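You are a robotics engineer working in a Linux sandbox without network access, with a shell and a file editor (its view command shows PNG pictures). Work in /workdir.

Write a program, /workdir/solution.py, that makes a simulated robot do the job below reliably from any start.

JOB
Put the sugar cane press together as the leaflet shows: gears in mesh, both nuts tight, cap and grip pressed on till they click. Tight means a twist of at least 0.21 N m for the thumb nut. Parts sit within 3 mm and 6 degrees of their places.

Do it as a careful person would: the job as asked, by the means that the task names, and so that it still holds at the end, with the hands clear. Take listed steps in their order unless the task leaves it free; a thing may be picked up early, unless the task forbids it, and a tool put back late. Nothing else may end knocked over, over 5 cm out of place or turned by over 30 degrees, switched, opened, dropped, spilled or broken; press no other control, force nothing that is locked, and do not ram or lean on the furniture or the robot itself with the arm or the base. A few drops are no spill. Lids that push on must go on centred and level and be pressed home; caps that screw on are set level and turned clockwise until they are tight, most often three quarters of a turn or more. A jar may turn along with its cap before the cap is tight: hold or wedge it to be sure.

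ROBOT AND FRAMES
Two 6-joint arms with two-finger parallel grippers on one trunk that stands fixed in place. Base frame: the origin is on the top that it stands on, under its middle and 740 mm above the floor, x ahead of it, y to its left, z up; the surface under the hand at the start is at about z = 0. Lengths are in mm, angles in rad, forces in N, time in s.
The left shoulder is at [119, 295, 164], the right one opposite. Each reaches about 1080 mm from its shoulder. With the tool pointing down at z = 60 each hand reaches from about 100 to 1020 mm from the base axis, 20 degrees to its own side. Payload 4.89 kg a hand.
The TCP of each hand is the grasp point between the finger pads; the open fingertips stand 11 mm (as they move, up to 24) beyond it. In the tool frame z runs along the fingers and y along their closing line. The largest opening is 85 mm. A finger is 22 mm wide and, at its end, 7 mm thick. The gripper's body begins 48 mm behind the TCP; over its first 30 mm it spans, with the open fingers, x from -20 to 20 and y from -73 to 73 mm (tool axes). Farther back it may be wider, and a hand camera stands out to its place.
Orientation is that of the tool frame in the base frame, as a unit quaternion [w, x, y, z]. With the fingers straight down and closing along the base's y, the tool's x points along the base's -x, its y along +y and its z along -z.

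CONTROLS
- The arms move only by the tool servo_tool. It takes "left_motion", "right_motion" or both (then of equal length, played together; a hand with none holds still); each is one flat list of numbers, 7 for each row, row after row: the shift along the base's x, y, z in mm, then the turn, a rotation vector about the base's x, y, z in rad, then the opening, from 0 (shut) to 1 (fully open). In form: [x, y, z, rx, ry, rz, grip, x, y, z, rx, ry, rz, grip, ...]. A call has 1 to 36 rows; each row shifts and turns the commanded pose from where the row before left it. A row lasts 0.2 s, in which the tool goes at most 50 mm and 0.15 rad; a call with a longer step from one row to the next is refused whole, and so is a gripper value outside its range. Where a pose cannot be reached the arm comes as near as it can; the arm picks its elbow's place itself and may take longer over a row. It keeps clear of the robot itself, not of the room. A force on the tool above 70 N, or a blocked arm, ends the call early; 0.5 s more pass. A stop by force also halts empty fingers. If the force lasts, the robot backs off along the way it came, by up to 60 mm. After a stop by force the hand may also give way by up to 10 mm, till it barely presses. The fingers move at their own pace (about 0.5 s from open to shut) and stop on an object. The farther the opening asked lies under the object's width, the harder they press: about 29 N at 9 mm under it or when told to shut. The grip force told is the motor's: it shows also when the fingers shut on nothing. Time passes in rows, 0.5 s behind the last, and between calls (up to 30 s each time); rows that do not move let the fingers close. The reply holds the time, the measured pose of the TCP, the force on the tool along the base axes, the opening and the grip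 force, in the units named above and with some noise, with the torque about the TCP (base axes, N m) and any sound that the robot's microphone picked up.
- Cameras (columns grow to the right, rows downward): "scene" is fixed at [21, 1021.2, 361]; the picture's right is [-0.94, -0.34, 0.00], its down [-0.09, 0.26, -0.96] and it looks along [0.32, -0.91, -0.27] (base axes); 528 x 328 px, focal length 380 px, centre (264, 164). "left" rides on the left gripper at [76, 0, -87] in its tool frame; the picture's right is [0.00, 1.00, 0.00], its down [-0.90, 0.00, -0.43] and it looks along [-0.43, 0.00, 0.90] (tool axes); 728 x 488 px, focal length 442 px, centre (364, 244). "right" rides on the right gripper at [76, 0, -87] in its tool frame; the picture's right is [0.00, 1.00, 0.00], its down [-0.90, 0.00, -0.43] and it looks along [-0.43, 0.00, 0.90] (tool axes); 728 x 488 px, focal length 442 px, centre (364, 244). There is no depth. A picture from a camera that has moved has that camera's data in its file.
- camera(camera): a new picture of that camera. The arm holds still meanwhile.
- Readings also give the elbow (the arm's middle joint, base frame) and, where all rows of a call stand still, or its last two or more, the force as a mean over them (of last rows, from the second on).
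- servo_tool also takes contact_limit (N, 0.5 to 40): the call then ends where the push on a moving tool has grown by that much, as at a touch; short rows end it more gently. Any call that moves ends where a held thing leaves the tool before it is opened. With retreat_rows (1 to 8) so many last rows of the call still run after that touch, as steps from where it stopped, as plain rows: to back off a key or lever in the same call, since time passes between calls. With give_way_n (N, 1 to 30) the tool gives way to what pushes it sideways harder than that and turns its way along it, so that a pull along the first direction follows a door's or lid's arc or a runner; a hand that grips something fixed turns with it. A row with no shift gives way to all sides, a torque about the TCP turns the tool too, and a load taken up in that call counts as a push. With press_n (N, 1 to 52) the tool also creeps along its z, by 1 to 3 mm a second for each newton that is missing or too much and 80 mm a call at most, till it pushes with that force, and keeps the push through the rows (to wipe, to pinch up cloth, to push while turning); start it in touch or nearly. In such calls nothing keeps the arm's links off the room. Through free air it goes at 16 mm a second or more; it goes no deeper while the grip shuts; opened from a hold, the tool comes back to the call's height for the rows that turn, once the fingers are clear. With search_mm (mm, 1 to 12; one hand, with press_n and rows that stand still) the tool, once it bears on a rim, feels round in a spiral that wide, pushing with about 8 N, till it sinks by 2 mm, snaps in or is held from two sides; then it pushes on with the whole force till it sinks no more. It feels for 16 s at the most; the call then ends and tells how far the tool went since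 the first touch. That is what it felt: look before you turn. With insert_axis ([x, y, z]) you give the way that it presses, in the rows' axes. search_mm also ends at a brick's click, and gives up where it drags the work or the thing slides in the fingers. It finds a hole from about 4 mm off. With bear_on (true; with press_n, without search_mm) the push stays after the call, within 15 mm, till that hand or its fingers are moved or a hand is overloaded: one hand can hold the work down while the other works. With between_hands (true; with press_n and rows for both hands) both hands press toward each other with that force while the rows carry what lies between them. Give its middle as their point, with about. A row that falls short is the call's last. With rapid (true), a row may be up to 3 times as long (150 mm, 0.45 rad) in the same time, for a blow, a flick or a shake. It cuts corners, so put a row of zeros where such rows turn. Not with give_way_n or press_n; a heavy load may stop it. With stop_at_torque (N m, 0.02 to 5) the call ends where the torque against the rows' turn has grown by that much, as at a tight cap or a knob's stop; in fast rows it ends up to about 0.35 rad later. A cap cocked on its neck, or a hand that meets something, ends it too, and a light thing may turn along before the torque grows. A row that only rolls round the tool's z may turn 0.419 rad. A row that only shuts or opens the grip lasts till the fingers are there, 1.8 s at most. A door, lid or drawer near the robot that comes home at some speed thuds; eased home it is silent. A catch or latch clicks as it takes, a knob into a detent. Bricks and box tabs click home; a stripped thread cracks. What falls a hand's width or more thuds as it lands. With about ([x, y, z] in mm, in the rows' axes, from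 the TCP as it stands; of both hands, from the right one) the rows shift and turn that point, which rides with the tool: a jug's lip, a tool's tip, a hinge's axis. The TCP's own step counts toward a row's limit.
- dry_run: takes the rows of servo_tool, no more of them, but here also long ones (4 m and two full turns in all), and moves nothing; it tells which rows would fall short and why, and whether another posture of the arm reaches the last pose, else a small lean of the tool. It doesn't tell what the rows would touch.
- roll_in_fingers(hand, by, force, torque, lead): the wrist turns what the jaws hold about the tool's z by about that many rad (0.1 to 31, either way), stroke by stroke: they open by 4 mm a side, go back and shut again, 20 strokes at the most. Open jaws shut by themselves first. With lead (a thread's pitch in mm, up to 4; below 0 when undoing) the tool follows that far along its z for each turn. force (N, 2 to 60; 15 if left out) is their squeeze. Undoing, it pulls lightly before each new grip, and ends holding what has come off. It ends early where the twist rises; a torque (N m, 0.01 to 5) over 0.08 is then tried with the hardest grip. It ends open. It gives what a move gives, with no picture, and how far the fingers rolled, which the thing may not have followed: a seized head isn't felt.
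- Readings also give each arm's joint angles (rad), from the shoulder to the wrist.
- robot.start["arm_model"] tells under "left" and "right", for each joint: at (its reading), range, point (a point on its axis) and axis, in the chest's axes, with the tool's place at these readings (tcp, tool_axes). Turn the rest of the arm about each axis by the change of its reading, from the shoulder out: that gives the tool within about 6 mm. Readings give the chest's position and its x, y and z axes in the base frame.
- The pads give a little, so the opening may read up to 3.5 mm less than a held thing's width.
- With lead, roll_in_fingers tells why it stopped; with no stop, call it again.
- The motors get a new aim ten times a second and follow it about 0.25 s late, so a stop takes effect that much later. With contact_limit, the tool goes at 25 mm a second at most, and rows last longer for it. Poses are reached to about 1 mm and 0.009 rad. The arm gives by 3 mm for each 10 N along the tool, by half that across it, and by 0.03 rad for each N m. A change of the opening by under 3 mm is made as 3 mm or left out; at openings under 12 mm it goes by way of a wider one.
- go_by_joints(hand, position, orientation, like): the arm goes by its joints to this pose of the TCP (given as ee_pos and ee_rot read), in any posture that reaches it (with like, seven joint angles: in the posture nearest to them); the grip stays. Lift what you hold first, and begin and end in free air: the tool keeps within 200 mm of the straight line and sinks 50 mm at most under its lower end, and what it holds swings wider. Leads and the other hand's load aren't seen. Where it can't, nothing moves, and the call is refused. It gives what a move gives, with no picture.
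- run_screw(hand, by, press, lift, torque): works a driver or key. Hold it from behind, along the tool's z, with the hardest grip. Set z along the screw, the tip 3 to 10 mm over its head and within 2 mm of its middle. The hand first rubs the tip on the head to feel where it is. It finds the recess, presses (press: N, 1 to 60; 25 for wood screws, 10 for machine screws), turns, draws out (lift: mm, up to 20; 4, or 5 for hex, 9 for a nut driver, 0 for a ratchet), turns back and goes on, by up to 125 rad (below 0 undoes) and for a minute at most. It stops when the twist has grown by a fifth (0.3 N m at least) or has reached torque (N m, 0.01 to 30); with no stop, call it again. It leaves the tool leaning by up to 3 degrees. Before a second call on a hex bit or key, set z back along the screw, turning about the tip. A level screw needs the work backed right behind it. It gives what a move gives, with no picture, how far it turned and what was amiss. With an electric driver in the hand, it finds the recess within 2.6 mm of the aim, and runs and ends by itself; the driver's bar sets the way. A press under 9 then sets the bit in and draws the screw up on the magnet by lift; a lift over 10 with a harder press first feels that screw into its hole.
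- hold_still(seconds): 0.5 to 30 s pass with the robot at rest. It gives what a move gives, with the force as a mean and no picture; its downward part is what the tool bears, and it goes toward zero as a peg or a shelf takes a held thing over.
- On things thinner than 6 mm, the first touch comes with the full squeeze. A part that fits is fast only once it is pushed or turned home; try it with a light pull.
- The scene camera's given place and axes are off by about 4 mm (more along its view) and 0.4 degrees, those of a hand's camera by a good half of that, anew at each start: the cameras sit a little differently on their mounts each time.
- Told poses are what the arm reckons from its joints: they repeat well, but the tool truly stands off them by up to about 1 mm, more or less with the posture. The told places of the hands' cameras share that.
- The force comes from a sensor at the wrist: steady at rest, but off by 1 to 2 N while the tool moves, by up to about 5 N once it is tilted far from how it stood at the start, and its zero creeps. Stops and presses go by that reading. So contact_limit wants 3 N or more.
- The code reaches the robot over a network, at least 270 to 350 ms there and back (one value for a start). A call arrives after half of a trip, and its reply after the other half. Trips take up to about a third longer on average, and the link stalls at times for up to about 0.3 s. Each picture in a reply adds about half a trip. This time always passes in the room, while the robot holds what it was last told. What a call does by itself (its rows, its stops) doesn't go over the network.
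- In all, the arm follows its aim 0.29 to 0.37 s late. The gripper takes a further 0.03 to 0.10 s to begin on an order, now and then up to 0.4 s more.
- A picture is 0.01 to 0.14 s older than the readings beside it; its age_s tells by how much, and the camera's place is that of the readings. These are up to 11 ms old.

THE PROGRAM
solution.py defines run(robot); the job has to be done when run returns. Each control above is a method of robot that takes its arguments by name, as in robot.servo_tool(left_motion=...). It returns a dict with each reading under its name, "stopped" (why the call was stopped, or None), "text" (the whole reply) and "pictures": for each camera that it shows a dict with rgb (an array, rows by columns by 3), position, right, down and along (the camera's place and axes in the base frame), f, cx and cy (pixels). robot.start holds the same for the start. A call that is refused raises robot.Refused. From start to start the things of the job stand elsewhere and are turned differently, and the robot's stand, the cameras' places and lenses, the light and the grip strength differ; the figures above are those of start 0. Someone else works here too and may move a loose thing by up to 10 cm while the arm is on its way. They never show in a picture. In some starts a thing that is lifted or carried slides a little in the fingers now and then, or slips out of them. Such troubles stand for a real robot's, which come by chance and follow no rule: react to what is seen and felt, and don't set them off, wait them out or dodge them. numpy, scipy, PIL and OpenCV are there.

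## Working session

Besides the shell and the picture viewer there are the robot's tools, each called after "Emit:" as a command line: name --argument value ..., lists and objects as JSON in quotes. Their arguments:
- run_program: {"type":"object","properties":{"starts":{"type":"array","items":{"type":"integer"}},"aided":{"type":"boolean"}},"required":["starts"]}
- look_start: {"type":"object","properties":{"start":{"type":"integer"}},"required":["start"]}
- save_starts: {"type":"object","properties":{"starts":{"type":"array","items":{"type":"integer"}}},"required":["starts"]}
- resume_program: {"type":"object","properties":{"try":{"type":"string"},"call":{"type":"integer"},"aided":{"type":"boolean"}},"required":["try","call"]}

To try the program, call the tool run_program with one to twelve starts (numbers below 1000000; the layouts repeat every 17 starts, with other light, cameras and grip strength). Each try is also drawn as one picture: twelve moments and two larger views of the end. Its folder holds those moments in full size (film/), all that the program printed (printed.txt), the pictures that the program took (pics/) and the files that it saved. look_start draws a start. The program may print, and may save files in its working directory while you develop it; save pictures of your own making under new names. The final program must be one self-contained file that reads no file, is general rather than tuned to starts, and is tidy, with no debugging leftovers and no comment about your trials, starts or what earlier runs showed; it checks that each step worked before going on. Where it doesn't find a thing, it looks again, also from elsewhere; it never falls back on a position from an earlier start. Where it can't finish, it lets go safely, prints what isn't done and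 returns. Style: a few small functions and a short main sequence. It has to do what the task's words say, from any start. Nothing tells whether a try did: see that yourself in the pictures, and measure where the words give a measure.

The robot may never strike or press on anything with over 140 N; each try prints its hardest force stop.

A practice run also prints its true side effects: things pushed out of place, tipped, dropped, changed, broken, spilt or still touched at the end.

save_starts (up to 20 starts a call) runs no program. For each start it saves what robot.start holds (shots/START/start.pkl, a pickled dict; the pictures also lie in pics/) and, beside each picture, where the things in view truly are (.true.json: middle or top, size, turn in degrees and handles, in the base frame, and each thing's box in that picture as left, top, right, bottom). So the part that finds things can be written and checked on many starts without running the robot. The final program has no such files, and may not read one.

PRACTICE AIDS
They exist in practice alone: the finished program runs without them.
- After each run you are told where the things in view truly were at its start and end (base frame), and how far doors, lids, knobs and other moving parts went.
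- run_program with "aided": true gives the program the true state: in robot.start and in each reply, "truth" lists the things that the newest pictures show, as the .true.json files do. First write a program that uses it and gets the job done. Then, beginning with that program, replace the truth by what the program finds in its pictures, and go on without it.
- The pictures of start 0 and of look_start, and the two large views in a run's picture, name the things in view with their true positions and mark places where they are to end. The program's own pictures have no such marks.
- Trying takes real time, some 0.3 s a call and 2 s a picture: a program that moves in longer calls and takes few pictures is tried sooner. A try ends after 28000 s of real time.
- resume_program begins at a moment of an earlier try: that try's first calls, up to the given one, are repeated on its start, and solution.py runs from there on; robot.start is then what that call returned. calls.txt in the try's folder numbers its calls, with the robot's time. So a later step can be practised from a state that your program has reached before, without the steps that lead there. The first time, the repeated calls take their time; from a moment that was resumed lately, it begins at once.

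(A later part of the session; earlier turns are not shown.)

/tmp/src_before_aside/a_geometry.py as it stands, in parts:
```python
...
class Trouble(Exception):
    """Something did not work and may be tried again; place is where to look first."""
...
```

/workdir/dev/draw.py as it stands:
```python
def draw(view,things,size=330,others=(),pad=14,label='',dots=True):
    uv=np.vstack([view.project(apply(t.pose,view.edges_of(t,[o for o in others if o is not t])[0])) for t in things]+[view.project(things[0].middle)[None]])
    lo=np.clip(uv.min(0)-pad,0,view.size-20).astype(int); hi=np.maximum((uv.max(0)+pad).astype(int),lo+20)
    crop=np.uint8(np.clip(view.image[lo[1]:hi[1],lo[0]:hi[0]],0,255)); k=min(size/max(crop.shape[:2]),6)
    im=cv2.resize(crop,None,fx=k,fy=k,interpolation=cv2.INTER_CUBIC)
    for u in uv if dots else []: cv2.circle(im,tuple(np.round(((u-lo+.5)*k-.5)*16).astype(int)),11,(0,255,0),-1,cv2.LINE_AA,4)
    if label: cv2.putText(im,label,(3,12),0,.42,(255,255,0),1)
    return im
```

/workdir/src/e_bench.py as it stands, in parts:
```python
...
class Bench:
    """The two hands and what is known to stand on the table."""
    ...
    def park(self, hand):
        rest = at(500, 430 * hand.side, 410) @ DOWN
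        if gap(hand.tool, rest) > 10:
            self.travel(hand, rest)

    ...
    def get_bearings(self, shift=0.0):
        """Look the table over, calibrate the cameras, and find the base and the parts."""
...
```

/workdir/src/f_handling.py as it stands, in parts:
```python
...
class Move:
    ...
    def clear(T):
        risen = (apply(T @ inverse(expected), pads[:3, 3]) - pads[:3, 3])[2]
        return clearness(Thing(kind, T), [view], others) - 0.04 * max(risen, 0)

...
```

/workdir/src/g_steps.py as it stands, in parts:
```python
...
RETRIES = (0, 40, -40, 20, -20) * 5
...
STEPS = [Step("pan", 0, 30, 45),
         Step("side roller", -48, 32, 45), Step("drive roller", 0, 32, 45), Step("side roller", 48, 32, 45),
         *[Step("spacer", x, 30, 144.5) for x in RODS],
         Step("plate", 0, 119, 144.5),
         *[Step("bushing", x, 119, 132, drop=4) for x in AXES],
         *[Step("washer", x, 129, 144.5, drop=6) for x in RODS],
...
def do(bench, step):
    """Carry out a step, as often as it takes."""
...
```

```bash
cd /workdir && cat src/f_handling.py
```

```text
# ---------------------------------------------------------------- handling

PAD = 8.0               # from the fingertips back to the point on which a part is held
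SLACK, NARROW = 14, 7   # how much wider than a part the fingers open: usually, and where it is crowded
ROUND = np.arange(24) * PI / 12
ACROSS = np.array([0, PI])
# How the tool may stand to the point that it holds: straight over it, leaning, or leaning and drawn back from it too.
STRAIGHT = [at()]
LEANS = [pose(turn=k * PI / 18 * Y) for k in range(-6, 7)]
OFF_CENTRE = [at(-5) @ lean for lean in LEANS[2:7]] + [at(5) @ lean for lean in LEANS[6:-2]]
# Slants at which a part that was upside down is let go, so that it falls toward its right side.
TIPPED = {"pan": (1.25 * Y, -1.25 * Y), "crank": (1.25 * Y, -1.25 * Y), "bushing": (LYING,)}


@dataclass
class Hold:
    """A way to hold a part: its width there, turns about its z, and points (x, z) of it between the pads.

    The fingertips stay floor above the level on which it rests. They close across its z, unless it is held by its ends.
    """
    width: float
    turns: np.ndarray
    points: list
    floor: float = 2.5
    by_ends: bool = False


HOLDS = {"pan": Hold(58.4, ACROSS, [(-29, 10.5), (29, 10.5)]), "plate": Hold(50, ACROSS, [(0, 10.5)]),
         "roller": Hold(14, ROUND, [(0, 95)], floor=86.5),
         "spacer": Hold(20, ROUND, [(0, 70)]), "bushing": Hold(29, ROUND, [(0, 14)], floor=6),
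         "washer": Hold(24, ROUND, [(0, 2)], floor=-6), "nut": Hold(27.6, ROUND, [(0, 11)]),
         "gear": Hold(53.3, ROUND[1::2], [(0, 11)]), "crank": Hold(29, ACROSS, [(14, 10.5)]),
         "cap": Hold(20.6, ROUND, [(0, 11)]), "grip": Hold(25, ROUND, [(0, 43)])}
FLAT_WASHER = Hold(24, ROUND, [(0, 7)], floor=-1)       # off the rack's ridges, the fingertips go right down
CRANK_PIN = Hold(10, ACROSS + PI / 2, [(THROW, 28)])
# Holds that will do to fetch a part that stands, lies or is upside down.
SPARE_HOLDS = {"pan": [Hold(58.4, ACROSS, [(-50, 10.5), (50, 10.5)])],
               "plate": [Hold(50, ACROSS, [(-30, 10.5), (30, 10.5)])],
               "crank": [Hold(27, ACROSS, [(45, 10.5), (75, 10.5)]), CRANK_PIN]}
LYING_HOLDS = {"roller": [Hold(45.6, ROUND, [(0, 48), (0, 62), (0, 74), (0, 34), (0, 24)])],
               "spacer": [Hold(20, ROUND, [(0, 44), (0, 64), (0, 24)])],
               "bushing": [Hold(29, ROUND, [(0, 12)]), Hold(14, ACROSS, [(0, 7)], by_ends=True)],
               "crank": [CRANK_PIN],
               "nut": [Hold(27.6, ROUND, [(0, 8.5)]), Hold(14, ACROSS, [(0, 7)], by_ends=True)],
               "cap": [Hold(20.6, ROUND, [(0, 7)]), Hold(16, ACROSS, [(0, 8)], by_ends=True)],
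               "grip": [Hold(25, ROUND, [(0, 30), (0, 44)]), Hold(62, ACROSS, [(0, 31)], by_ends=True)]}
UPSIDE_DOWN_HOLDS = {"bushing": [Hold(20.2, ROUND, [(0, 3)], floor=5)], "nut": [Hold(27.6, ROUND, [(0, 7)])],
                     "cap": [Hold(20.6, ROUND, [(0, 5)])], "grip": [Hold(25, ROUND, [(0, 25)])],
                     "crank": [Hold(27, ACROSS, [(5, 5), (95, 5)])], "pan": [Hold(58.4, ACROSS, [(-72, 5), (72, 5)])]}


@dataclass
class Move:
    """A hand, the part that it takes and how, the tool's pose in that part's frame, and where the part is to go."""
    hand: Hand
    part: Thing
    hold: Hold
    opening: float
    grasp: np.ndarray
    goal: np.ndarray


def holds_for(part, spare):
    if part.kind == "washer" and abs(part.bottom - 17) > 3:
        return [FLAT_WASHER]
    standing = [HOLDS[family(part.kind)]] + SPARE_HOLDS.get(part.kind, []) * spare
    fallen = LYING_HOLDS if part.lying else UPSIDE_DOWN_HOLDS if part.pose[2, 2] < 0 else {}
    return fallen.get(family(part.kind), standing)


def grasps(part, hold, leans):
    """Tool poses that hold a part where it is, leaning about the line on which the fingers close."""
    floor = part.bottom + hold.floor
    for (x, z), turn, lean in itertools.product(hold.points, hold.turns, leans):
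        across = part.pose[:3, :3] @ (np.cos(turn) * Z if hold.by_ends else (-np.sin(turn), np.cos(turn), 0))
        if abs(across[2]) < 0.45:
            ahead = part.pose[:3, :2] @ (np.cos(turn), np.sin(turn)) if part.upright else unit(np.cross(across, Z))
            spot = pose(apply(part.pose, (x, 0, z)), np.column_stack([ahead, across, np.cross(ahead, across)]))
            tool = spot @ lean @ DOWN @ at(z=PAD - tip_reach(hold.width))
            yield at(z=max(0.0, floor - lowest_tip(tool, hold.width))) @ tool


def moves(bench, space, part, hold, goals, leans, slack):
    """All ways in which a hand has room to take a part by this hold to one of the goals, each with its merit."""
    for tool in grasps(part, hold, leans):
        grasp = inverse(part.pose) @ tool
        taking = space.ease(at(z=3 * (hold is FLAT_WASHER)) @ tool, hold.width + slack)
        if taking == -np.inf:
            continue
        repeats = sum(gap(tool, T) < 25 and np.linalg.norm(turn_between(tool, T)) < 0.4 for T in bench.tried)
        spin = -yaw_of(grasp, 2) if hold.by_ends else PI / 2 - yaw_of(grasp, 1)
        for goal in goals if part.shape.period else goals @ at(yaw=spin):
            placing = space.ease(at(z=10) @ goal @ grasp, hold.width + SLACK)
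            if placing > -np.inf:
                merit = min(taking, placing) + 0.3 * (taking + placing) - 1.5 * repeats - gap(part.pose, goal) / 800
                own_side = space.hand.side * tool[1, 3] / 1000
                yield merit + own_side, Move(space.hand, part, hold, hold.width + slack, grasp, goal)


def workable(bench, move):
    """Whether the arm can follow the whole of a move."""
    hand, start, end = move.hand, move.part.pose @ move.grasp, move.goal @ move.grasp
    load, over = Thing(move.part.kind, inverse(move.grasp)), above(bench, move.part.kind, move.goal) @ move.grasp
    space = Space(hand, bench.without(move.part))
    near = clear_of(move.part, start, move.opening)
    if min(space.room(T, move.opening).min() for T in hand.path(near, start, pace=8)[:-1]) < 1:
        return False
    bench.use(hand)
    if not (hand.reaches(hand.path(hand.tool, near, start)) and hand.reaches(hand.path(hand.tool, over, end))):
        return False
    return any(bench.way_to(hand, near, hand.path(near, start) + way + hand.path(over, end))
               for way in itertools.islice(space.ways(start, over, move.hold.width, load), 3))


def plan(bench, parts, goals_for, leans, slack=SLACK, spare=False):
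    """The best workable move of one of the parts to one of its goals, or None."""
    options = []
    for part, hand in itertools.product(parts, bench.hands):
        space, goals = Space(hand, bench.without(part)), np.reshape(goals_for(hand), (-1, 4, 4))
        for hold in holds_for(part, spare):
            options += moves(bench, space, part, hold, goals, leans, slack)
    ranked = [move for _, move in sorted(options, key=lambda option: -option[0])]
    return next((move for move in ranked[:4] + ranked[4::1 + len(ranked) // 24] if workable(bench, move)), None)


def clear_of(thing, tool, opening):
    """The tool's pose raised till the fingertips are well above a thing."""
    return at(z=thing.skin[:, 2].max() + 22 - lowest_tip(tool, opening)) @ tool


def above(bench, kind, goal):
    """A part's goal, raised just clear of what stands there."""
    part, points = Thing(kind, goal), np.vstack([thing.skin for thing in bench.fixed + bench.built])
    under = cKDTree(part.skin[:, :2]).query(points[:, :2], distance_upper_bound=8)[0] < 8
    return at(z=points[under, 2].max(initial=part.bottom) + 14 - part.bottom) @ goal


def make_sure(bench, move):
    """Look at a part from near by, and suit the move to what is seen."""
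    part, planned = move.part, move.part.pose
    views = bench.inspect(move.hand, clear_of(part, planned @ move.grasp, move.opening))
    seen, clear = examine(part, views, bench.without(part))
    spin = at(yaw=yaw_of(inverse(planned) @ seen.pose) if "roller" in part.kind and part.upright else 0.0)
    if part.kind == "gear":
        spin = max((at(), at(yaw=PI / 6)), key=lambda T: clearness(Thing("gear", seen.pose @ T), views))
        seen.pose = seen.pose @ spin
    part.pose, move.grasp, move.goal = seen.pose, inverse(spin) @ move.grasp, move.goal @ spin
    if clear < 0.3 or tilt_between(planned, seen.pose) > 0.25:
        raise (Surprise if clear > 0.45 else Mistaken)(f"the {part.kind} does not lie as it seemed to", part.middle)
    if seen.upright and abs(seen.bottom - Thing(part.kind, planned).bottom) < 2:
        part.pose[2, 3] = (planned[2, 3] + seen.pose[2, 3]) / 2


def pinch(hand, part, tool, width):
    """Lift something thin off a flat top: with the fingertips pressed down beside it, and shut only just enough."""
    hand.open_to(width + NARROW)
    hand.move(at(z=6) @ tool, contact_limit=8)
    hand.settle(at(z=6) @ tool)
    hand.rise(-10, pace=0.8, contact_limit=3)
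    hand.open_to(width + 2.6)
    hand.rise(-2)
    hand.open_to(width - 1.2)
    hand.rise(6, pace=1)
    if hand.read("grip_force") < 0.8:
        hand.open_to(width + NARROW)
        raise Surprise(f"the fingers did not get hold of the {part.kind}")
    part.pose = at(z=4) @ part.pose


def pick(bench, move):
    hand, part = move.hand, move.part
    hand.open_to(move.opening)
    make_sure(bench, move)
    tool = part.pose @ move.grasp
    bench.tried.append(tool)
    bench.glances.clear()
    hand.move(clear_of(part, tool, move.opening))
    if move.hold is FLAT_WASHER:
        pinch(hand, part, tool, move.hold.width)
    else:
        if not hand.move(tool, contact_limit=8):
            hand.settle(tool)
        if gap(hand.tool, tool) > 4:
            raise Trouble(f"the fingers met something beside the {part.kind}", part.middle)
        hand.open_to(0)
    if not -4.5 < hand.opening - move.hold.width < 2.5:
        hand.open_to(move.opening)
        raise Mistaken(f"the fingers missed the {part.kind}", part.middle)
    bench.loose.remove(part)
    inside, pinched = inverse(hand.tool) @ part.pose, apply(move.grasp, (0, 0, tip_reach(move.hold.width) - PAD))
    hand.load = Thing(part.kind, at(y=-apply(inside, pinched)[1]) @ inside)
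    hand.origin, hand.taken_at = part.pose, hand.tool
    draw_out(bench, hand)


def draw_out(bench, hand):
    """Pull the held part out from under the pan's spout, if it is there."""
    x, y, z = apply(inverse(hand.base), hand.held.skin).T
    under = (abs(x) < 17) & (-66 < y) & (y < -30)
    if len(bench.built) > 1 and under.any() and z.min() < 20:
        shift = pose((-66 - y[under].max()) * hand.base[:3, 1])
        hand.move(at(z=2) @ shift @ hand.tool, contact_limit=8)
        hand.origin, hand.taken_at = shift @ hand.origin, shift @ hand.taken_at


def check_load(bench, hand):
    """See how the held part sits now: most likely as it did or a little lower, else anyhow between the pads."""
    view, others = hand.look(), neighbours(hand.held, bench.built)
    kind, expected = hand.load.kind, view.tool @ hand.load.pose
    pads = view.tool @ at(z=tip_reach(hand.opening) - PAD) @ pose(turn=PI / 2 * X)

    def clear(T):
        risen = (apply(T @ inverse(expected), pads[:3, 3]) - pads[:3, 3])[2]
        return clearness(Thing(kind, T), [view], others) - 0.04 * max(risen, 0)

    def refit(tilt):
        guess = Thing(kind, pads @ at(yaw=tilt) @ inverse(pads) @ sunk)
        guess.pose = sweep(guess, [view], pads, 5, 0.25, others)
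        return align(guess, [view], pads, (2, 2, 0, 0, 0, 0.05), others)[0]

    def unless_clearer(likely, rivals):
        return max([likely, *rivals], key=lambda T: clear(T) + 0.1 * (T is likely))

    sunk = max((at(z=-depth) @ expected for depth in np.arange(-2, 10, 0.4)), key=clear)
    seen = unless_clearer(sunk, [refit(0)])
    if clear(sunk) < 0.5:
        seen = unless_clearer(seen, map(refit, (-1, -0.5, 0.5, 1)))
    if clear(seen) > 0.25:
        hand.load = Thing(kind, inverse(view.tool) @ seen)
    if clear(seen) <= 0.25 or tilt_between(seen, expected) > 0.35:
        raise Trouble(f"the {kind} does not sit right in the fingers", hand.origin[:3, 3])


def carry(bench, hand, goal):
    """Bring the held part over its goal, unless it is on its way in there already."""
    if np.hypot(*(hand.held.pose - goal)[:2, 3]) > 3 or tilt_between(hand.held.pose, goal) > 0.1:
        bench.travel(hand, above(bench, hand.load.kind, goal) @ inverse(hand.load.pose))


def let_go(hand):
    part = hand.held
    hand.load = None
    hand.open_to(hand.opening + 2 + SLACK)
    hand.move(clear_of(part, hand.tool, hand.opening), contact_limit=10)


def set_down(bench, hand, goal):
    if not hand.move(at(z=4) @ goal @ inverse(hand.load.pose), contact_limit=4):
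        hand.rise(-20, pace=1.5, contact_limit=4)
    bench.loose.append(Thing(hand.load.kind, goal))
    let_go(hand)


def free_spots(bench, hand, kind, turn):
    """Poses in which a part could rest like this on the emptiest patches of the table near a hand."""
    taken = cKDTree(np.vstack([thing.skin for thing in bench.things])[:, :2])
    grid = np.mgrid[230:580:15, -100:500:15].reshape(2, -1).T * (1, hand.side)
    radius = np.hypot(*(grid - hand.shoulder[:2]).T)
    space = np.minimum(taken.query(grid)[0], 170) * (radius > 320) - abs(radius - 450) / 20
    bands = np.digitize(grid[:, 1] * hand.side, (100, 300))
    spots = [grid[bands == band][space[bands == band].argmax()] for band in range(3)]
    placed = [Thing(kind, at(*spot, 0, yaw) @ resting(kind, turn)) for spot in spots for yaw in ROUND[::2]]
    placed = [thing for thing in placed if taken.query(thing.skin[::3, :2])[0].min() > 20]
    return handiest(Space(hand, bench.things), placed) if turn.any() else [thing.pose for thing in placed]


def handiest(space, placed):
    """Those of a part's poses from which it can best be taken again to be turned further up."""
    def prospect(thing):
        return sum((1 - thing.pose[:3, 2] @ tool[:3, 2]) ** 4 for hold in holds_for(thing, True)
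                   for tool in grasps(thing, hold, LEANS) if space.ease(tool, hold.width + SLACK) > -np.inf)

    prospects = [prospect(thing) for thing in placed]
    return [thing.pose @ at(yaw=spin) for thing, value in zip(placed, prospects) if value >= 0.7 * max(prospects)
            for spin in ((0,) if thing.shape.period else ACROSS)]


def pulls_for(bench, part):
    """Shifts by which a part could be dragged without meeting anything, those to open and handy places first."""
    def free(pull):
        swept = np.vstack([core + share * pull for share in np.linspace(0.1, 1, 10)])
        return not any(other.shape.holds(apply(inverse(other.pose), swept)).any() for other in others)

    def merit(pull):
        x, y, _ = part.middle + pull
        room = min(taken.query(core + pull)[0].min(), 60)
        return room - (np.hypot(x - 430, abs(y) - 250) + np.linalg.norm(pull)) / 16

    others, core = bench.without(part), part.skin + 2 * unit(part.middle - part.skin + 1e-9) + Z
    taken, bearings = cKDTree(np.vstack([other.skin for other in others])), np.r_[ROUND, ACROSS + yaw_of(part.pose, 2)]
    pulls = np.vstack([raised(polar(length, bearings), 0) for length in (25, 60, 120)])
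    return sorted(filter(free, pulls), key=merit, reverse=True)


def clasps(part):
    """Tool poses and openings that have a part between the fingers, however it may turn when they shut."""
    for yaw in ROUND:
        spot = pose(part.middle, yaw * Z)
        opening = 2 * abs(apply(inverse(spot), part.skin)[:, 1]).max() + NARROW
        for lean in (LEANS + OFF_CENTRE) * int(opening < STROKE and part.kind != "washer"):
            tool = spot @ lean @ DOWN @ at(z=PAD - tip_reach(0))
            yield at(z=max(0.0, part.bottom + 2.5 - lowest_tip(tool, 10))) @ tool, opening


def presses(part):
    """Tool poses with the shut fingertips just over the top of a part."""
    top = part.skin[part.skin[:, 2] > part.skin[:, 2].max() - 1].mean(0)
    for yaw, lean in itertools.product(ROUND, LEANS):
        yield pose(top + 9 * Z, yaw * Z) @ lean @ DOWN @ at(z=-tip_reach(0)), 0


def tow(bench, hand, tool, opening, pull):
    """Clasp what lies at a pose of the tool, or press on it if the fingers are shut, and pull it along."""
    bench.glances.clear()
    hand.move(tool, contact_limit=8)
    if opening:
        hand.open_to(0)
    else:
        hand.rise(-19, pace=2, contact_limit=3)
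        hand.rise(-2)
    hand.move(pose(pull) @ hand.tool, pace=4, contact_limit=15)
    hand.open_to(opening)
    hand.rise(30, contact_limit=10)


def drag(bench, part):
    """Pull a part that can't be taken as it lies out into the open."""
    def ease(space, tool, opening, pull=np.zeros(3)):
        shut = min(opening, (part.shape.high - part.shape.low).min())
        return min(space.ease(T, width) for T, width in ((tool @ at(z=-25), opening), (tool, opening), (tool, shut),
                                                         (pose(pull / 2) @ tool, shut), (pose(pull) @ tool, opening)))

    spaces, pulls = [Space(hand, bench.without(part)) for hand in bench.hands], pulls_for(bench, part)
    for catches in (clasps, presses):
        roomy = [(space, *catch) for space in spaces for catch in catches(part) if space.ease(*catch) > -np.inf]
        roomy = sorted((catch for catch in roomy if ease(*catch) > -np.inf), key=lambda catch: -ease(*catch))
        for pull, (space, tool, opening) in itertools.product(pulls[:12], roomy[::1 + len(roomy) // 12]):
            if ease(space, tool, opening, pull) > -np.inf:
                hand, start = space.hand, tool @ at(z=-25)
                bench.use(hand)
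                hand.open_to(opening)
                way = bench.way_to(hand, start, [tool, pose(pull) @ tool])
                if way:
                    bench.travel(hand, start, way)
                    tow(bench, hand, tool, opening, pull)
                    part.pose = pose(pull) @ part.pose
                    return


def stopovers(bench, part, spots, goals_for):
    """Those of a part's standing poses from which either hand has room to take it on to one of its goals."""
    def onward(space, placed):
        goals = np.array(goals_for(space.hand))
        return any(moves(bench, space, placed, holds_for(placed, False)[0], goals, STRAIGHT, SLACK))

    spaces = [Space(hand, bench.without(part)) for hand in bench.hands]
    return [spot for spot in spots if any(onward(space, Thing(part.kind, spot)) for space in spaces)]


def fetch(bench, parts, goals_for):
    """Bring one of the parts, which lie or are hard to get at, to an open patch, as nearly upright as can be."""
    kind = parts[0].kind
    tipped = TIPPED.get(kind, ()) if parts[0].pose[2, 2] < -0.7 else ()
    for choice, turn in enumerate((STANDING, STANDING, *tipped, *RESTS[kind][1:])):
        spots = {hand: free_spots(bench, hand, kind, turn) for hand in bench.hands}
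        if choice == 0:
            spots = {hand: stopovers(bench, parts[0], spots[hand], goals_for) for hand in bench.hands}
        for leans, slack in ((LEANS, SLACK), (LEANS + OFF_CENTRE, NARROW)):
            move = plan(bench, parts, spots.get, leans, slack, spare=True)
            if move:
                pick(bench, move)
                carry(bench, move.hand, move.goal)
                check_load(bench, move.hand)
                set_down(bench, move.hand, move.goal)
                if any(turn is slant for slant in tipped):
                    raise Trouble(f"the {kind} had to be tipped over", move.goal[:3, 3])
                return
    drag(bench, parts[0])
    raise Trouble(f"there was no room to take the {kind}", parts[0].middle)


def empty_hands(bench):
    """What a hand still holds goes back to its old place: as it lay or, if the arm can't do that, as it hangs."""
    for hand in filter(lambda hand: hand.load, bench.hands):
        goal, tool = hand.origin, at(z=4) @ hand.origin @ inverse(hand.load.pose)
        roomy = Space(hand, bench.things).ease(tool, hand.opening) > -np.inf
        if not (roomy and hand.reaches(hand.path(hand.tool, tool))):
            hanging = Thing(hand.load.kind, hand.taken_at @ hand.load.pose)
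            goal = at(z=Thing(hanging.kind, goal).bottom - hanging.bottom) @ hanging.pose
        carry(bench, hand, goal)
        set_down(bench, hand, goal)
```

```bash
cd /workdir && cat > src/h_main.py <<'EOF'


# ---------------------------------------------------------------- the job

def get_ready(bench):
    for shift in RETRIES[:3]:
        try:
            return bench.get_bearings(shift)
        except Trouble as trouble:
            print(f"Looking again: {trouble}.")
    raise Trouble("the press could not be made out on the table")


def stand_back(bench):
    """Put down whatever is held and take both hands clear."""
    for action in (empty_hands, *[lambda bench, hand=hand: bench.park(hand) for hand in bench.hands]):
        try:
            action(bench)
        except (Trouble, bench.robot.Refused) as trouble:
            print(f"While standing back: {trouble}.")


def run(robot):
    bench = Bench(robot)
    try:
        get_ready(bench)
        for step in STEPS:
            do(bench, step)
        print("The press is put together.")
    except Exception as trouble:
        missing = ", ".join(step.kind for step in STEPS[max(len(bench.built) - 1, 0):])
        print(f"Not done ({trouble!r}). Still to be put in: {missing}.")
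    stand_back(bench)
EOF
cat dev/build.py; cat dev/main1.py; cat dev/sum.sh; cat dev/smoke.py | head -60
```

```text
"""python3 dev/build.py [dev main file [last step [state file]]] -> solution.py"""
import sys,glob,base64,pickle
src=''.join(open(f).read() for f in sorted(glob.glob('/workdir/src/*.py')))
if len(sys.argv)>1:
    src+='\n\n'+open('/workdir/dev/draw.py').read()+'\n'+open('/workdir/dev/spy.py').read()
    src+='\n'+open(f'/workdir/dev/{sys.argv[1]}').read()
    src+=f'\nLAST={sys.argv[2] if len(sys.argv)>2 else 99}\nSTATE=None\n'
    if len(sys.argv)>3:
        b=open(sys.argv[3],'rb').read(); src+=f'STATE={base64.b64encode(b)!r}\nARM_MODEL={pickle.load(open("/workdir/shots/0/start.pkl","rb"))["arm_model"]!r}\n'; print('resume at call',pickle.loads(b)['n'])
open('/workdir/solution.py','w').write(src); compile(src,'solution.py','exec'); print(len(src.splitlines()),'lines')
def run(robot):
    global ROBOT
    start_log(); ROBOT=robot=Spy(robot); robot.keep=True
    if STATE: robot.start.setdefault('arm_model',ARM_MODEL)
    bench=Bench(robot); first=0
    try:
        if STATE:
            st=pickle.loads(base64.b64decode(STATE)); load_state(bench,st); first=st['k']
        else:
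            get_ready(bench)
        for k,step in list(enumerate(STEPS))[first:LAST]:
            save_state(bench,k); print('STEP',k,step.kind,step.x)
            do(bench,step)
        save_state(bench,min(LAST,20)); print('ALL DONE')
    except Exception: traceback.print_exc(file=sys.stdout)
    try: stand_back(bench)
    except Exception: traceback.print_exc(file=sys.stdout)
    flush_shots(); pickle.dump(robot.pics,open('pics.pkl','wb'))
#!/bin/bash
for d in /workdir/runs/$1_start*; do echo "== ${d##*/}"; awk '/^STEP/{s=$2" "$3} /Trying again|Looking again|Traceback|Error|ALL DONE|standing back|RESULT/{print "  "s": "substr($0,1,130)}' $d/log.txt | uniq -c | sed 's/^ *1 //'; done
"""kinematic stand-in for the robot: catches Python errors in the rarely used paths"""
__name__='x'; exec(open('/workdir/dev/h1.py').read())
RGB=np.array(Image.open(sorted(glob.glob('/workdir/runs/024_start12/pics/*left.png'))[5]).convert('RGB'))
class Kin:
    start=FakeRobot.start; Refused=RuntimeError; width=20
    def __init__(s): s.r=dict(s.start); s.r['stopped']=None; s.r['text']=''
    def dry_run(s,**k): return {'text':'every row is in reach'}
    def T(s,h): return pose(s.r[h+'_ee_pos'],Rotation.from_quat(np.roll(s.r[h+'_ee_rot'],-1)).as_matrix())
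    def servo_tool(s,**k):
        h='left' if 'left_motion' in k else 'right'; T=s.T(h); s.r=dict(s.r)
        for row in np.reshape(k[h+'_motion'],(-1,7)):
            assert np.linalg.norm(row[:3])<=50 and np.linalg.norm(row[3:6])<=.15
            T=pose(T[:3,3]+row[:3],Rotation.from_rotvec(row[3:6]).as_matrix()@T[:3,:3])
        s.r[h+'_ee_pos']=T[:3,3]; s.r[h+'_ee_rot']=np.roll(Rotation.from_matrix(T[:3,:3]).as_quat(),1); s.r[h+'_opening']=max(row[6]*85,s.width); s.r[h+'_grip_force']=20
        return s.r
    def camera(s,camera):
        C=s.T(camera)@H().mount
        return {'pictures':{camera:dict(rgb=RGB,f=442,cx=364,cy=244,position=C[:3,3],right=C[:3,0],down=C[:3,1],along=C[:3,2])}}
def fresh(state='state9'):
    b,st=bench_at('024_start9',state); del b.use; k=Kin()
    for h in b.hands: h.robot=k; k.r[h.name+'_ee_pos']=[500,430*h.side,410]
    for h in b.hands: h.reading=k.r
    return b,k
def attempt(name,f):
    t=time.time()
    try: f(); print(name,'ok',f'{time.time()-t:.0f}s')
    except Trouble as e: print(name,'trouble:',e,f'{time.time()-t:.0f}s')
_examine=examine
examine=lambda part,views,others:(Thing(part.kind,part.pose.copy()),.8)

_cl=check_load; check_load=lambda *a:None
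_f=fetch
def fetch(b,parts,g):
    try: _f(b,parts,g)
    finally: print('    fetch ->',b.loose[-1].kind,b.loose[-1].middle.round(),'tilt',np.degrees(tilt_between(b.loose[-1].pose,np.eye(4))).round())
if len(sys.argv)<2:
  b,k=fresh(); w=[t for t in b.loose if t.kind=='washer'][0]; w.pose=free_spots(b,b.hands[0],'washer',STANDING)[0]; k.width=24; b.loose=[t for t in b.loose if t is w or t.kind!='washer']
  attempt('flat washer',lambda:pick(b,choose(b,STEPS[10])))
  for kind in('pan','crank','nut','cap','bushing','grip'):
    for turn in RESTS[kind][1:]:
        b,k=fresh('state0' if kind=='pan' else 'state9'); w=[t for t in b.loose if t.kind==kind][0]; b.loose=[t for t in b.loose if t is w or t.kind!=kind]; w.pose=at(*w.middle[:2],0,yaw_of(w.pose))@resting(kind,turn)
        _p=pick
        def pick(b,m): k.width=m.hold.width; _p(b,m); 
        attempt(f'{kind} {turn}',lambda:choose(b,[s for s in STEPS if s.kind==kind][0])); pick=_p
```

```bash
cd /workdir && ls runs | tail -12; ls runs/034_37 2>/dev/null || ls runs/034* | head -40
```

```text
033_start42
033_start44
033_start46
033_start9
034_start32
034_start33
034_start34
034_start37
034_start39
034_start40
034_start41
034_start43
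runs/034_start32:
calls.txt
film
film.png
log.txt
pics
pics.pkl
printed.txt
shots0.png
shots1.png
shots2.png
solution.py
state0.pkl
state1.pkl
state10.pkl
state11.pkl
state12.pkl
state13.pkl
state14.pkl
state15.pkl
state16.pkl
state17.pkl
state18.pkl
state19.pkl
state2.pkl
state20.pkl
state3.pkl
state4.pkl
state5.pkl
state6.pkl
state7.pkl
state8.pkl
state9.pkl
stock494.pkl
stock646.pkl
stock90.pkl

runs/034_start33:
calls.txt
film
```

```bash
cd /workdir && python3 dev/build.py && awk 'length>120' solution.py; grep -n -i -E "trial|start [0-9]|earlier|debug|open\(|pickle" solution.py; python3 -m pyflakes solution.py 2>&1 | head; cp solution.py dev/clean_v1.py
```

```text
1720 lines
python3.13: No module named pyflakes
```

Emit:
run_program --starts '[47,48,49,50,51,52,53,54]'

```text
start 47: the program ran to its end; ended at 1854 s after 925 calls; force stops 0; side effects: none; picture: runs/035_start47/film.png
truly, at the start (base frame, mm): juice pan middle [413.0, -387.0, 8.0], turned -75.0 degrees; side roller middle [600.0, 241.0, 58.0], turned 20.0 degrees; drive roller middle [468.0, 80.0, 67.0], turned -21.0 degrees; side roller middle [701.0, 254.0, 58.0], turned -138.0 degrees; spacer tube middle [407.0, 272.0, 52.0], turned -78.0 degrees; washer middle [385.0, 380.0, 18.0], turned -78.0 degrees; spacer tube middle [420.0, 213.0, 52.0], turned -78.0 degrees; washer middle [395.0, 331.0, 18.0], turned -78.0 degrees; top plate middle [539.0, -398.0, 5.0], turned -92.0 degrees; bronze bushing middle [497.0, -111.0, 7.0], turned 47.0 degrees; gear wheel middle [303.0, 223.0, 7.0], turned -15.0 degrees; bronze bushing middle [473.0, -14.0, 7.0], turned -93.0 degrees; gear wheel middle [170.0, 291.0, 7.0], turned -46.0 degrees; bronze bushing middle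 [491.0, -219.0, 7.0], turned 127.0 degrees; gear wheel middle [146.0, 86.0, 7.0], turned 167.0 degrees; press crank middle [164.0, -332.0, 20.0], turned 83.0 degrees
truly, at the end (base frame, mm): juice pan middle [364.0, -51.0, 38.0], turned -90.0 degrees; side roller middle [380.0, -2.0, 90.0], turned -16.0 degrees; drive roller middle [380.0, -50.0, 99.0], turned -31.0 degrees; side roller middle [380.0, -98.0, 90.0], turned 104.0 degrees; spacer tube middle [380.0, -168.0, 74.0], turned -122.0 degrees; washer middle [380.0, 68.0, 130.0], turned -125.0 degrees; spacer tube middle [380.0, 68.0, 74.0], turned -79.0 degrees; top plate middle [380.0, -50.0, 124.0], turned 90.0 degrees; gear wheel middle [380.0, -2.0, 140.0], turned -75.0 degrees; gear wheel middle [380.0, -50.0, 140.0], turned -90.0 degrees; gear wheel middle [380.0, -98.0, 140.0], turned -135.0 degrees; press crank middle [381.0, -102.0, 168.0], turned -89.0 degrees; thumb nut middle [380.0, 68.0, 138.0], turned 17.0 degrees; crank grip middle [381.0, -155.0, 188.0], turned -14.0 degrees; shaft cap middle [380.0, -50.0, 166.0], turned 133.0 degrees; roller holder middle [500.0, 270.0, 10.0], turned -90.0 degrees
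Trying again: the grip does not lie as it seemed to.
The press is put together.

start 48: the program ran to its end; ended at 3742 s after 2133 calls; force stops 0; side effects: none; picture: runs/035_start48/film.png
truly, at the start (base frame, mm): juice pan middle [276.0, -371.0, 8.0], turned 45.0 degrees; side roller middle [621.0, 366.0, 23.0], turned 109.0 degrees; drive roller middle [483.0, 93.0, 67.0], turned 150.0 degrees; side roller middle [350.0, 479.0, 58.0], turned 122.0 degrees; spacer tube middle [357.0, 233.0, 52.0], turned -90.0 degrees; washer middle [358.0, 343.0, 18.0], turned -90.0 degrees; spacer tube middle [357.0, 173.0, 52.0], turned -90.0 degrees; washer middle [358.0, 293.0, 18.0], turned -90.0 degrees; top plate middle [305.0, -566.0, 5.0], turned -165.0 degrees; bronze bushing middle [274.0, -204.0, 7.0], turned -14.0 degrees; gear wheel middle [240.0, 160.0, 7.0], turned 48.0 degrees; bronze bushing middle [149.0, -1.0, 7.0], turned 116.0 degrees; gear wheel middle [201.0, -137.0, 7.0], turned -130.0 degrees; press crank middle [524.0, -179.0, 20.0], turned -13.0 degrees; thumb nut middle [513.0, -108.0, 7.0], turned -78.0 degrees; thumb nut middle [568.0, 115.0, 7.0], turned -66.0 degrees
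truly, at the end (base frame, mm): juice pan middle [363.0, -50.0, 38.0], turned -90.0 degrees; side roller middle [621.0, 366.0, 23.0], turned 109.0 degrees; drive roller middle [380.0, -50.0, 99.0], turned 135.0 degrees; side roller middle [380.0, -2.0, 90.0], turned 31.0 degrees; spacer tube middle [357.0, 233.0, 52.0], turned -90.0 degrees; washer middle [358.0, 343.0, 18.0], turned -90.0 degrees; spacer tube middle [357.0, 173.0, 52.0], turned -90.0 degrees; washer middle [358.0, 293.0, 18.0], turned -90.0 degrees; top plate middle [305.0, -566.0, 5.0], turned -165.0 degrees; gear wheel middle [240.0, 160.0, 7.0], turned 48.0 degrees; bronze bushing middle [435.0, -277.0, 7.0], turned 63.0 degrees; press crank middle [524.0, -179.0, 20.0], turned -13.0 degrees; thumb nut middle [513.0, -108.0, 7.0], turned -78.0 degrees; thumb nut middle [568.0, 115.0, 7.0], turned -66.0 degrees; crank grip middle [480.0, -464.0, 13.0], turned 101.0 degrees; shaft cap middle [562.0, -241.0, 8.0], turned -15.0 degrees
Trying again: the side roller does not lie as it seemed to.
Trying again: the side roller does not lie as it seemed to.
Trying again: the side roller does not lie as it seemed to.
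Trying again: the side roller does not lie as it seemed to.
Trying again: the side roller does not lie as it seemed to.
Trying again: the side roller does not lie as it seemed to.
Trying again: the side roller does not lie as it seemed to.
Trying again: the side roller does not lie as it seemed to.
Trying again: the side roller does not lie as it seemed to.
Trying again: the side roller does not lie as it seemed to.
Trying again: the side roller does not lie as it seemed to.
Trying again: the side roller does not lie as it seemed to.
Trying again: the side roller does not lie as it seemed to.
Trying again: the side roller does not lie as it seemed to.
Trying again: the side roller does not lie as it seemed to.
Trying again: the side roller does not lie as it seemed to.
Trying again: the side roller does not lie as it seemed to.
Trying again: the side roller does not lie as it seemed to.
Trying again: the side roller does not lie as it seemed to.
Trying again: the side roller does not lie as it seemed to.
Trying again: the side roller does not lie as it seemed to.
Trying again: the side roller does not lie as it seemed to.
Trying again: the side roller does not lie as it seemed to.
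Trying again: the side roller does not lie as it seemed to.
Trying again: the side roller does not lie as it seemed to.
Trying again: the side roller does not lie as it seemed to.
Not done (Mistaken('the side roller does not lie as it seemed to')). Still to be put in: side roller, spacer, spacer, plate, bushing, bushing, bushing, washer, washer, nut, nut, gear, gear, gear, crank, cap, grip.

start 49: the program ran to its end; ended at 2019 s after 977 calls; force stops 0; side effects: none; picture: runs/035_start49/film.png
truly, at the start (base frame, mm): juice pan middle [362.0, -377.0, 8.0], turned 88.0 degrees; side roller middle [574.0, 253.0, 58.0], turned -179.0 degrees; drive roller middle [575.0, 376.0, 67.0], turned -177.0 degrees; side roller middle [139.0, 170.0, 58.0], turned -160.0 degrees; spacer tube middle [400.0, 241.0, 52.0], turned -99.0 degrees; spacer tube middle [390.0, 181.0, 52.0], turned -99.0 degrees; top plate middle [578.0, -452.0, 5.0], turned 77.0 degrees; bronze bushing middle [444.0, -236.0, 7.0], turned 178.0 degrees; gear wheel middle [450.0, 462.0, 7.0], turned -74.0 degrees; bronze bushing middle [174.0, -342.0, 7.0], turned 170.0 degrees; gear wheel middle [297.0, 443.0, 7.0], turned -166.0 degrees; bronze bushing middle [261.0, -109.0, 7.0], turned -35.0 degrees; gear wheel middle [512.0, 5.0, 7.0], turned 178.0 degrees; press crank middle [285.0, -525.0, 20.0], turned 163.0 degrees; thumb nut middle [267.0, 65.0, 7.0], turned -59.0 degrees; thumb nut middle [486.0, -87.0, 7.0], turned -138.0 degrees
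truly, at the end (base frame, mm): juice pan middle [363.0, -50.0, 38.0], turned -90.0 degrees; side roller middle [380.0, -2.0, 90.0], turned 106.0 degrees; drive roller middle [380.0, -50.0, 99.0], turned 150.0 degrees; side roller middle [380.0, -98.0, 90.0], turned 166.0 degrees; spacer tube middle [380.0, -168.0, 74.0], turned -145.0 degrees; spacer tube middle [380.0, 68.0, 74.0], turned -70.0 degrees; top plate middle [380.0, -51.0, 124.0], turned -90.0 degrees; gear wheel middle [381.0, -2.0, 140.0], turned -135.0 degrees; gear wheel middle [380.0, -50.0, 140.0], turned 91.0 degrees; gear wheel middle [380.0, -98.0, 140.0], turned 165.0 degrees; press crank middle [380.0, -102.0, 168.0], turned -90.0 degrees; thumb nut middle [380.0, 68.0, 138.0], turned -112.0 degrees; thumb nut middle [380.0, -168.0, 138.0], turned 62.0 degrees; crank grip middle [380.0, -155.0, 188.0], turned -103.0 degrees; shaft cap middle [380.0, -50.0, 166.0], turned 58.0 degrees; roller holder middle [500.0, 270.0, 10.0], turned -90.0 degrees
The press is put together.

start 50: the program ran to its end; ended at 2196 s after 1089 calls; force stops 0; side effects: none; picture: runs/035_start50/film.png
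truly, at the start (base frame, mm): juice pan middle [428.0, -314.0, 8.0], turned -84.0 degrees; side roller middle [635.0, 315.0, 58.0], turned -11.0 degrees; drive roller middle [499.0, 103.0, 67.0], turned -104.0 degrees; side roller middle [228.0, 153.0, 58.0], turned 111.0 degrees; spacer tube middle [395.0, 367.0, 52.0], turned -94.0 degrees; washer middle [402.0, 477.0, 18.0], turned -94.0 degrees; spacer tube middle [391.0, 308.0, 52.0], turned -94.0 degrees; washer middle [399.0, 427.0, 18.0], turned -94.0 degrees; top plate middle [536.0, -237.0, 5.0], turned -95.0 degrees; bronze bushing middle [223.0, -169.0, 7.0], turned 43.0 degrees; gear wheel middle [277.0, 518.0, 7.0], turned 173.0 degrees; bronze bushing middle [478.0, -29.0, 7.0], turned -9.0 degrees; gear wheel middle [216.0, 232.0, 7.0], turned -163.0 degrees; bronze bushing middle [293.0, 16.0, 7.0], turned -13.0 degrees; gear wheel middle [215.0, 322.0, 7.0], turned 41.0 degrees; press crank middle [218.0, -284.0, 20.0], turned 85.0 degrees
truly, at the end (base frame, mm): juice pan middle [364.0, 49.0, 38.0], turned -90.0 degrees; side roller middle [380.0, 2.0, 90.0], turned -76.0 degrees; drive roller middle [380.0, 50.0, 99.0], turned -151.0 degrees; side roller middle [380.0, 98.0, 90.0], turned 106.0 degrees; spacer tube middle [380.0, -69.0, 74.0], turned -153.0 degrees; spacer tube middle [380.0, 168.0, 74.0], turned 162.0 degrees; washer middle [380.0, 168.0, 130.0], turned -121.0 degrees; top plate middle [380.0, 50.0, 124.0], turned -90.0 degrees; gear wheel middle [380.0, 3.0, 140.0], turned 104.0 degrees; gear wheel middle [380.0, 98.0, 140.0], turned 165.0 degrees; gear wheel middle [381.0, 50.0, 140.0], turned -31.0 degrees; press crank middle [382.0, -2.0, 168.0], turned -89.0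 degrees; thumb nut middle [380.0, 168.0, 138.0], turned 17.0 degrees; crank grip middle [383.0, -55.0, 188.0], turned 78.0 degrees; shaft cap middle [380.0, 50.0, 166.0], turned 158.0 degrees; roller holder middle [500.0, 370.0, 10.0], turned -90.0 degrees
Trying again: the gear has slipped out of the fingers.
Trying again: the gear has slipped out of the fingers.
Trying again: the grip does not lie as it seemed to.
The press is put together.

start 51: the program ran to its end; ended at 4100 s after 2259 calls; force stops 0; side effects: none; picture: runs/035_start51/film.png
truly, at the start (base frame, mm): juice pan middle [397.0, -205.0, 8.0], turned -117.0 degrees; side roller middle [638.0, 456.0, 23.0], turned 90.0 degrees; drive roller middle [436.0, 554.0, 67.0], turned -92.0 degrees; side roller middle [523.0, 553.0, 58.0], turned 20.0 degrees; spacer tube middle [404.0, 324.0, 52.0], turned -102.0 degrees; washer middle [427.0, 432.0, 18.0], turned -102.0 degrees; spacer tube middle [392.0, 266.0, 52.0], turned -102.0 degrees; washer middle [417.0, 383.0, 18.0], turned -102.0 degrees; top plate middle [564.0, -138.0, 5.0], turned -86.0 degrees; bronze bushing middle [470.0, 68.0, 7.0], turned 144.0 degrees; gear wheel middle [226.0, 527.0, 7.0], turned 0.0 degrees; bronze bushing middle [305.0, 155.0, 7.0], turned 64.0 degrees; gear wheel middle [181.0, 387.0, 7.0], turned 120.0 degrees; bronze bushing middle [113.0, -160.0, 7.0], turned -129.0 degrees; gear wheel middle [242.0, 143.0, 7.0], turned 91.0 degrees; press crank middle [199.0, -195.0, 20.0], turned 115.0 degrees
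truly, at the end (base frame, mm): juice pan middle [363.0, 51.0, 38.0], turned -91.0 degrees; side roller middle [380.0, 2.0, 90.0], turned -136.0 degrees; drive roller middle [380.0, 50.0, 99.0], turned -149.0 degrees; side roller middle [380.0, 98.0, 90.0], turned -16.0 degrees; spacer tube middle [380.0, -69.0, 74.0], turned -148.0 degrees; spacer tube middle [380.0, 168.0, 74.0], turned 168.0 degrees; top plate middle [380.0, 50.0, 124.0], turned 90.0 degrees; gear wheel middle [380.0, 2.0, 140.0], turned -75.0 degrees; gear wheel middle [380.0, 51.0, 140.0], turned 30.0 degrees; gear wheel middle [381.0, 98.0, 140.0], turned 45.0 degrees; press crank middle [381.0, -1.0, 168.0], turned -89.0 degrees; thumb nut middle [380.0, -68.0, 138.0], turned -148.0 degrees; thumb nut middle [380.0, 168.0, 138.0], turned -144.0 degrees; crank grip middle [381.0, -55.0, 188.0], turned -179.0 degrees; shaft cap middle [380.0, 50.0, 166.0], turned -122.0 degrees; roller holder middle [519.0, 371.0, 10.0], turned -91.0 degrees
Trying again: the side roller has slipped out of the fingers.
Trying again: the side roller has slipped out of the fingers.
Trying again: the plate has slipped out of the fingers.
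Trying again: the plate does not lie as it seemed to.
Trying again: the plate does not go onto its place.
Trying again: the bushing has slipped out of the fingers.
Trying again: the bushing has slipped out of the fingers.
Trying again: the bushing has slipped out of the fingers.
Trying again: the bushing had to be tipped over.
Trying again: there was no room to take the bushing.
Trying again: the gear has slipped out of the fingers.
Trying again: the gear has slipped out of the fingers.
Trying again: the crank has slipped out of the fingers.
The press is put together.

start 52: the program ran to its end; ended at 2557 s after 1294 calls; force stops 0; side effects: none; picture: runs/035_start52/film.png
truly, at the start (base frame, mm): juice pan middle [372.0, -337.0, 8.0], turned 2.0 degrees; side roller middle [407.0, 462.0, 58.0], turned 68.0 degrees; drive roller middle [541.0, -191.0, 67.0], turned 145.0 degrees; side roller middle [578.0, 261.0, 58.0], turned 145.0 degrees; spacer tube middle [413.0, 269.0, 52.0], turned -87.0 degrees; washer middle [407.0, 379.0, 18.0], turned -87.0 degrees; spacer tube middle [416.0, 209.0, 52.0], turned -87.0 degrees; washer middle [410.0, 329.0, 18.0], turned -87.0 degrees; top plate middle [550.0, -395.0, 5.0], turned -82.0 degrees; bronze bushing middle [455.0, -253.0, 7.0], turned 133.0 degrees; gear wheel middle [197.0, 338.0, 7.0], turned 114.0 degrees; bronze bushing middle [363.0, -252.0, 7.0], turned -85.0 degrees; gear wheel middle [230.0, 174.0, 7.0], turned -167.0 degrees; bronze bushing middle [155.0, -338.0, 7.0], turned -147.0 degrees; gear wheel middle [510.0, -77.0, 7.0], turned -97.0 degrees; press crank middle [201.0, -196.0, 20.0], turned 30.0 degrees
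truly, at the end (base frame, mm): juice pan middle [364.0, -50.0, 38.0], turned -90.0 degrees; side roller middle [380.0, -2.0, 90.0], turned -14.0 degrees; drive roller middle [380.0, -50.0, 99.0], turned 149.0 degrees; side roller middle [380.0, -98.0, 90.0], turned 46.0 degrees; spacer tube middle [380.0, -169.0, 74.0], turned -46.0 degrees; washer middle [380.0, -168.0, 130.0], turned -153.0 degrees; spacer tube middle [380.0, 68.0, 74.0], turned -73.0 degrees; washer middle [380.0, 68.0, 130.0], turned -115.0 degrees; top plate middle [380.0, -50.0, 124.0], turned 90.0 degrees; gear wheel middle [380.0, -50.0, 140.0], turned 30.0 degrees; gear wheel middle [380.0, -2.0, 140.0], turned 165.0 degrees; gear wheel middle [380.0, -98.0, 140.0], turned -136.0 degrees; press crank middle [380.0, -102.0, 168.0], turned -90.0 degrees; thumb nut middle [380.0, 68.0, 138.0], turned 104.0 degrees; thumb nut middle [380.0, -168.0, 138.0], turned 42.0 degrees; crank grip middle [380.0, -155.0, 188.0], turned -26.0 degrees
Trying again: the pan does not lie as it seemed to.
Trying again: the pan has slipped out of the fingers.
Trying again: the spacer has slipped out of the fingers.
The press is put together.

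start 53: the program ran to its end; ended at 2370 s after 1191 calls; force stops 0; side effects: none; picture: runs/035_start53/film.png
truly, at the start (base frame, mm): juice pan middle [430.0, -351.0, 8.0], turned -113.0 degrees; side roller middle [680.0, 388.0, 58.0], turned -153.0 degrees; drive roller middle [142.0, 143.0, 67.0], turned 122.0 degrees; side roller middle [177.0, 63.0, 58.0], turned -94.0 degrees; spacer tube middle [341.0, 335.0, 52.0], turned -84.0 degrees; washer middle [330.0, 445.0, 18.0], turned -84.0 degrees; spacer tube middle [348.0, 276.0, 52.0], turned -84.0 degrees; washer middle [335.0, 395.0, 18.0], turned -84.0 degrees; top plate middle [567.0, -296.0, 5.0], turned -90.0 degrees; bronze bushing middle [285.0, -114.0, 7.0], turned 62.0 degrees; gear wheel middle [234.0, 208.0, 7.0], turned -100.0 degrees; bronze bushing middle [291.0, 8.0, 7.0], turned 1.0 degrees; gear wheel middle [559.0, 77.0, 7.0], turned -175.0 degrees; bronze bushing middle [485.0, 43.0, 7.0], turned 172.0 degrees; gear wheel middle [496.0, -50.0, 7.0], turned -41.0 degrees; press crank middle [102.0, -151.0, 20.0], turned -60.0 degrees
truly, at the end (base frame, mm): juice pan middle [363.0, 0.0, 38.0], turned -90.0 degrees; side roller middle [380.0, 48.0, 90.0], turned 164.0 degrees; drive roller middle [380.0, 0.0, 99.0], turned 151.0 degrees; side roller middle [380.0, -48.0, 90.0], turned -136.0 degrees; spacer tube middle [380.0, -118.0, 74.0], turned -155.0 degrees; washer middle [380.0, -118.0, 130.0], turned -138.0 degrees; spacer tube middle [380.0, 118.0, 74.0], turned -72.0 degrees; washer middle [380.0, 118.0, 130.0], turned -131.0 degrees; top plate middle [380.0, 0.0, 124.0], turned 90.0 degrees; bronze bushing middle [380.0, 0.0, 126.0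], turned -42.0 degrees; gear wheel middle [380.0, 0.0, 140.0], turned -30.0 degrees; bronze bushing middle [380.0, -48.0, 126.0], turned 32.0 degrees; gear wheel middle [380.0, 48.0, 140.0], turned 165.0 degrees; gear wheel middle [380.0, -47.0, 140.0], turned -136.0 degrees; press crank middle [381.0, -51.0, 168.0], turned -90.0 degrees; thumb nut middle [380.0, 118.0, 138.0], turned 31.0 degrees
Trying again: the pan has slipped out of the fingers.
Trying again: the drive roller has slipped out of the fingers.
The press is put together.

start 54: the program ran to its end; ended at 2290 s after 1177 calls; force stops 0; side effects: none; picture: runs/035_start54/film.png
truly, at the start (base frame, mm): juice pan middle [368.0, -462.0, 8.0], turned -92.0 degrees; side roller middle [554.0, -74.0, 58.0], turned 123.0 degrees; drive roller middle [584.0, 136.0, 67.0], turned 161.0 degrees; side roller middle [269.0, 172.0, 58.0], turned -29.0 degrees; spacer tube middle [400.0, 163.0, 52.0], turned -85.0 degrees; washer middle [391.0, 273.0, 18.0], turned -85.0 degrees; spacer tube middle [405.0, 103.0, 52.0], turned -85.0 degrees; washer middle [395.0, 223.0, 18.0], turned -85.0 degrees; top plate middle [540.0, -436.0, 5.0], turned -100.0 degrees; bronze bushing middle [238.0, -63.0, 7.0], turned -167.0 degrees; bronze bushing middle [563.0, -256.0, 7.0], turned -162.0 degrees; gear wheel middle [308.0, 55.0, 7.0], turned 68.0 degrees; bronze bushing middle [443.0, -154.0, 7.0], turned -56.0 degrees; gear wheel middle [164.0, -109.0, 7.0], turned 105.0 degrees; press crank middle [180.0, -563.0, 20.0], turned 60.0 degrees; thumb nut middle [286.0, -277.0, 7.0], turned 3.0 degrees
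truly, at the end (base frame, mm): juice pan middle [363.0, -150.0, 38.0], turned -90.0 degrees; side roller middle [380.0, -102.0, 90.0], turned 164.0 degrees; drive roller middle [380.0, -150.0, 99.0], turned 149.0 degrees; side roller middle [380.0, -198.0, 90.0], turned -76.0 degrees; spacer tube middle [380.0, -268.0, 74.0], turned -85.0 degrees; spacer tube middle [380.0, -32.0, 74.0], turned -70.0 degrees; top plate middle [380.0, -150.0, 124.0], turned 90.0 degrees; gear wheel middle [381.0, -149.0, 140.0], turned -30.0 degrees; gear wheel middle [380.0, -198.0, 140.0], turned 44.0 degrees; gear wheel middle [380.0, -102.0, 140.0], turned 105.0 degrees; press crank middle [381.0, -201.0, 168.0], turned -90.0 degrees; thumb nut middle [380.0, -32.0, 138.0], turned 115.0 degrees; crank grip middle [381.0, -255.0, 188.0], turned 13.0 degrees; shaft cap middle [380.0, -150.0, 166.0], turned 177.0 degrees
Trying again: the crank has slipped out of the fingers.
Trying again: the crank does not sit right in the fingers.
The press is put together.
```

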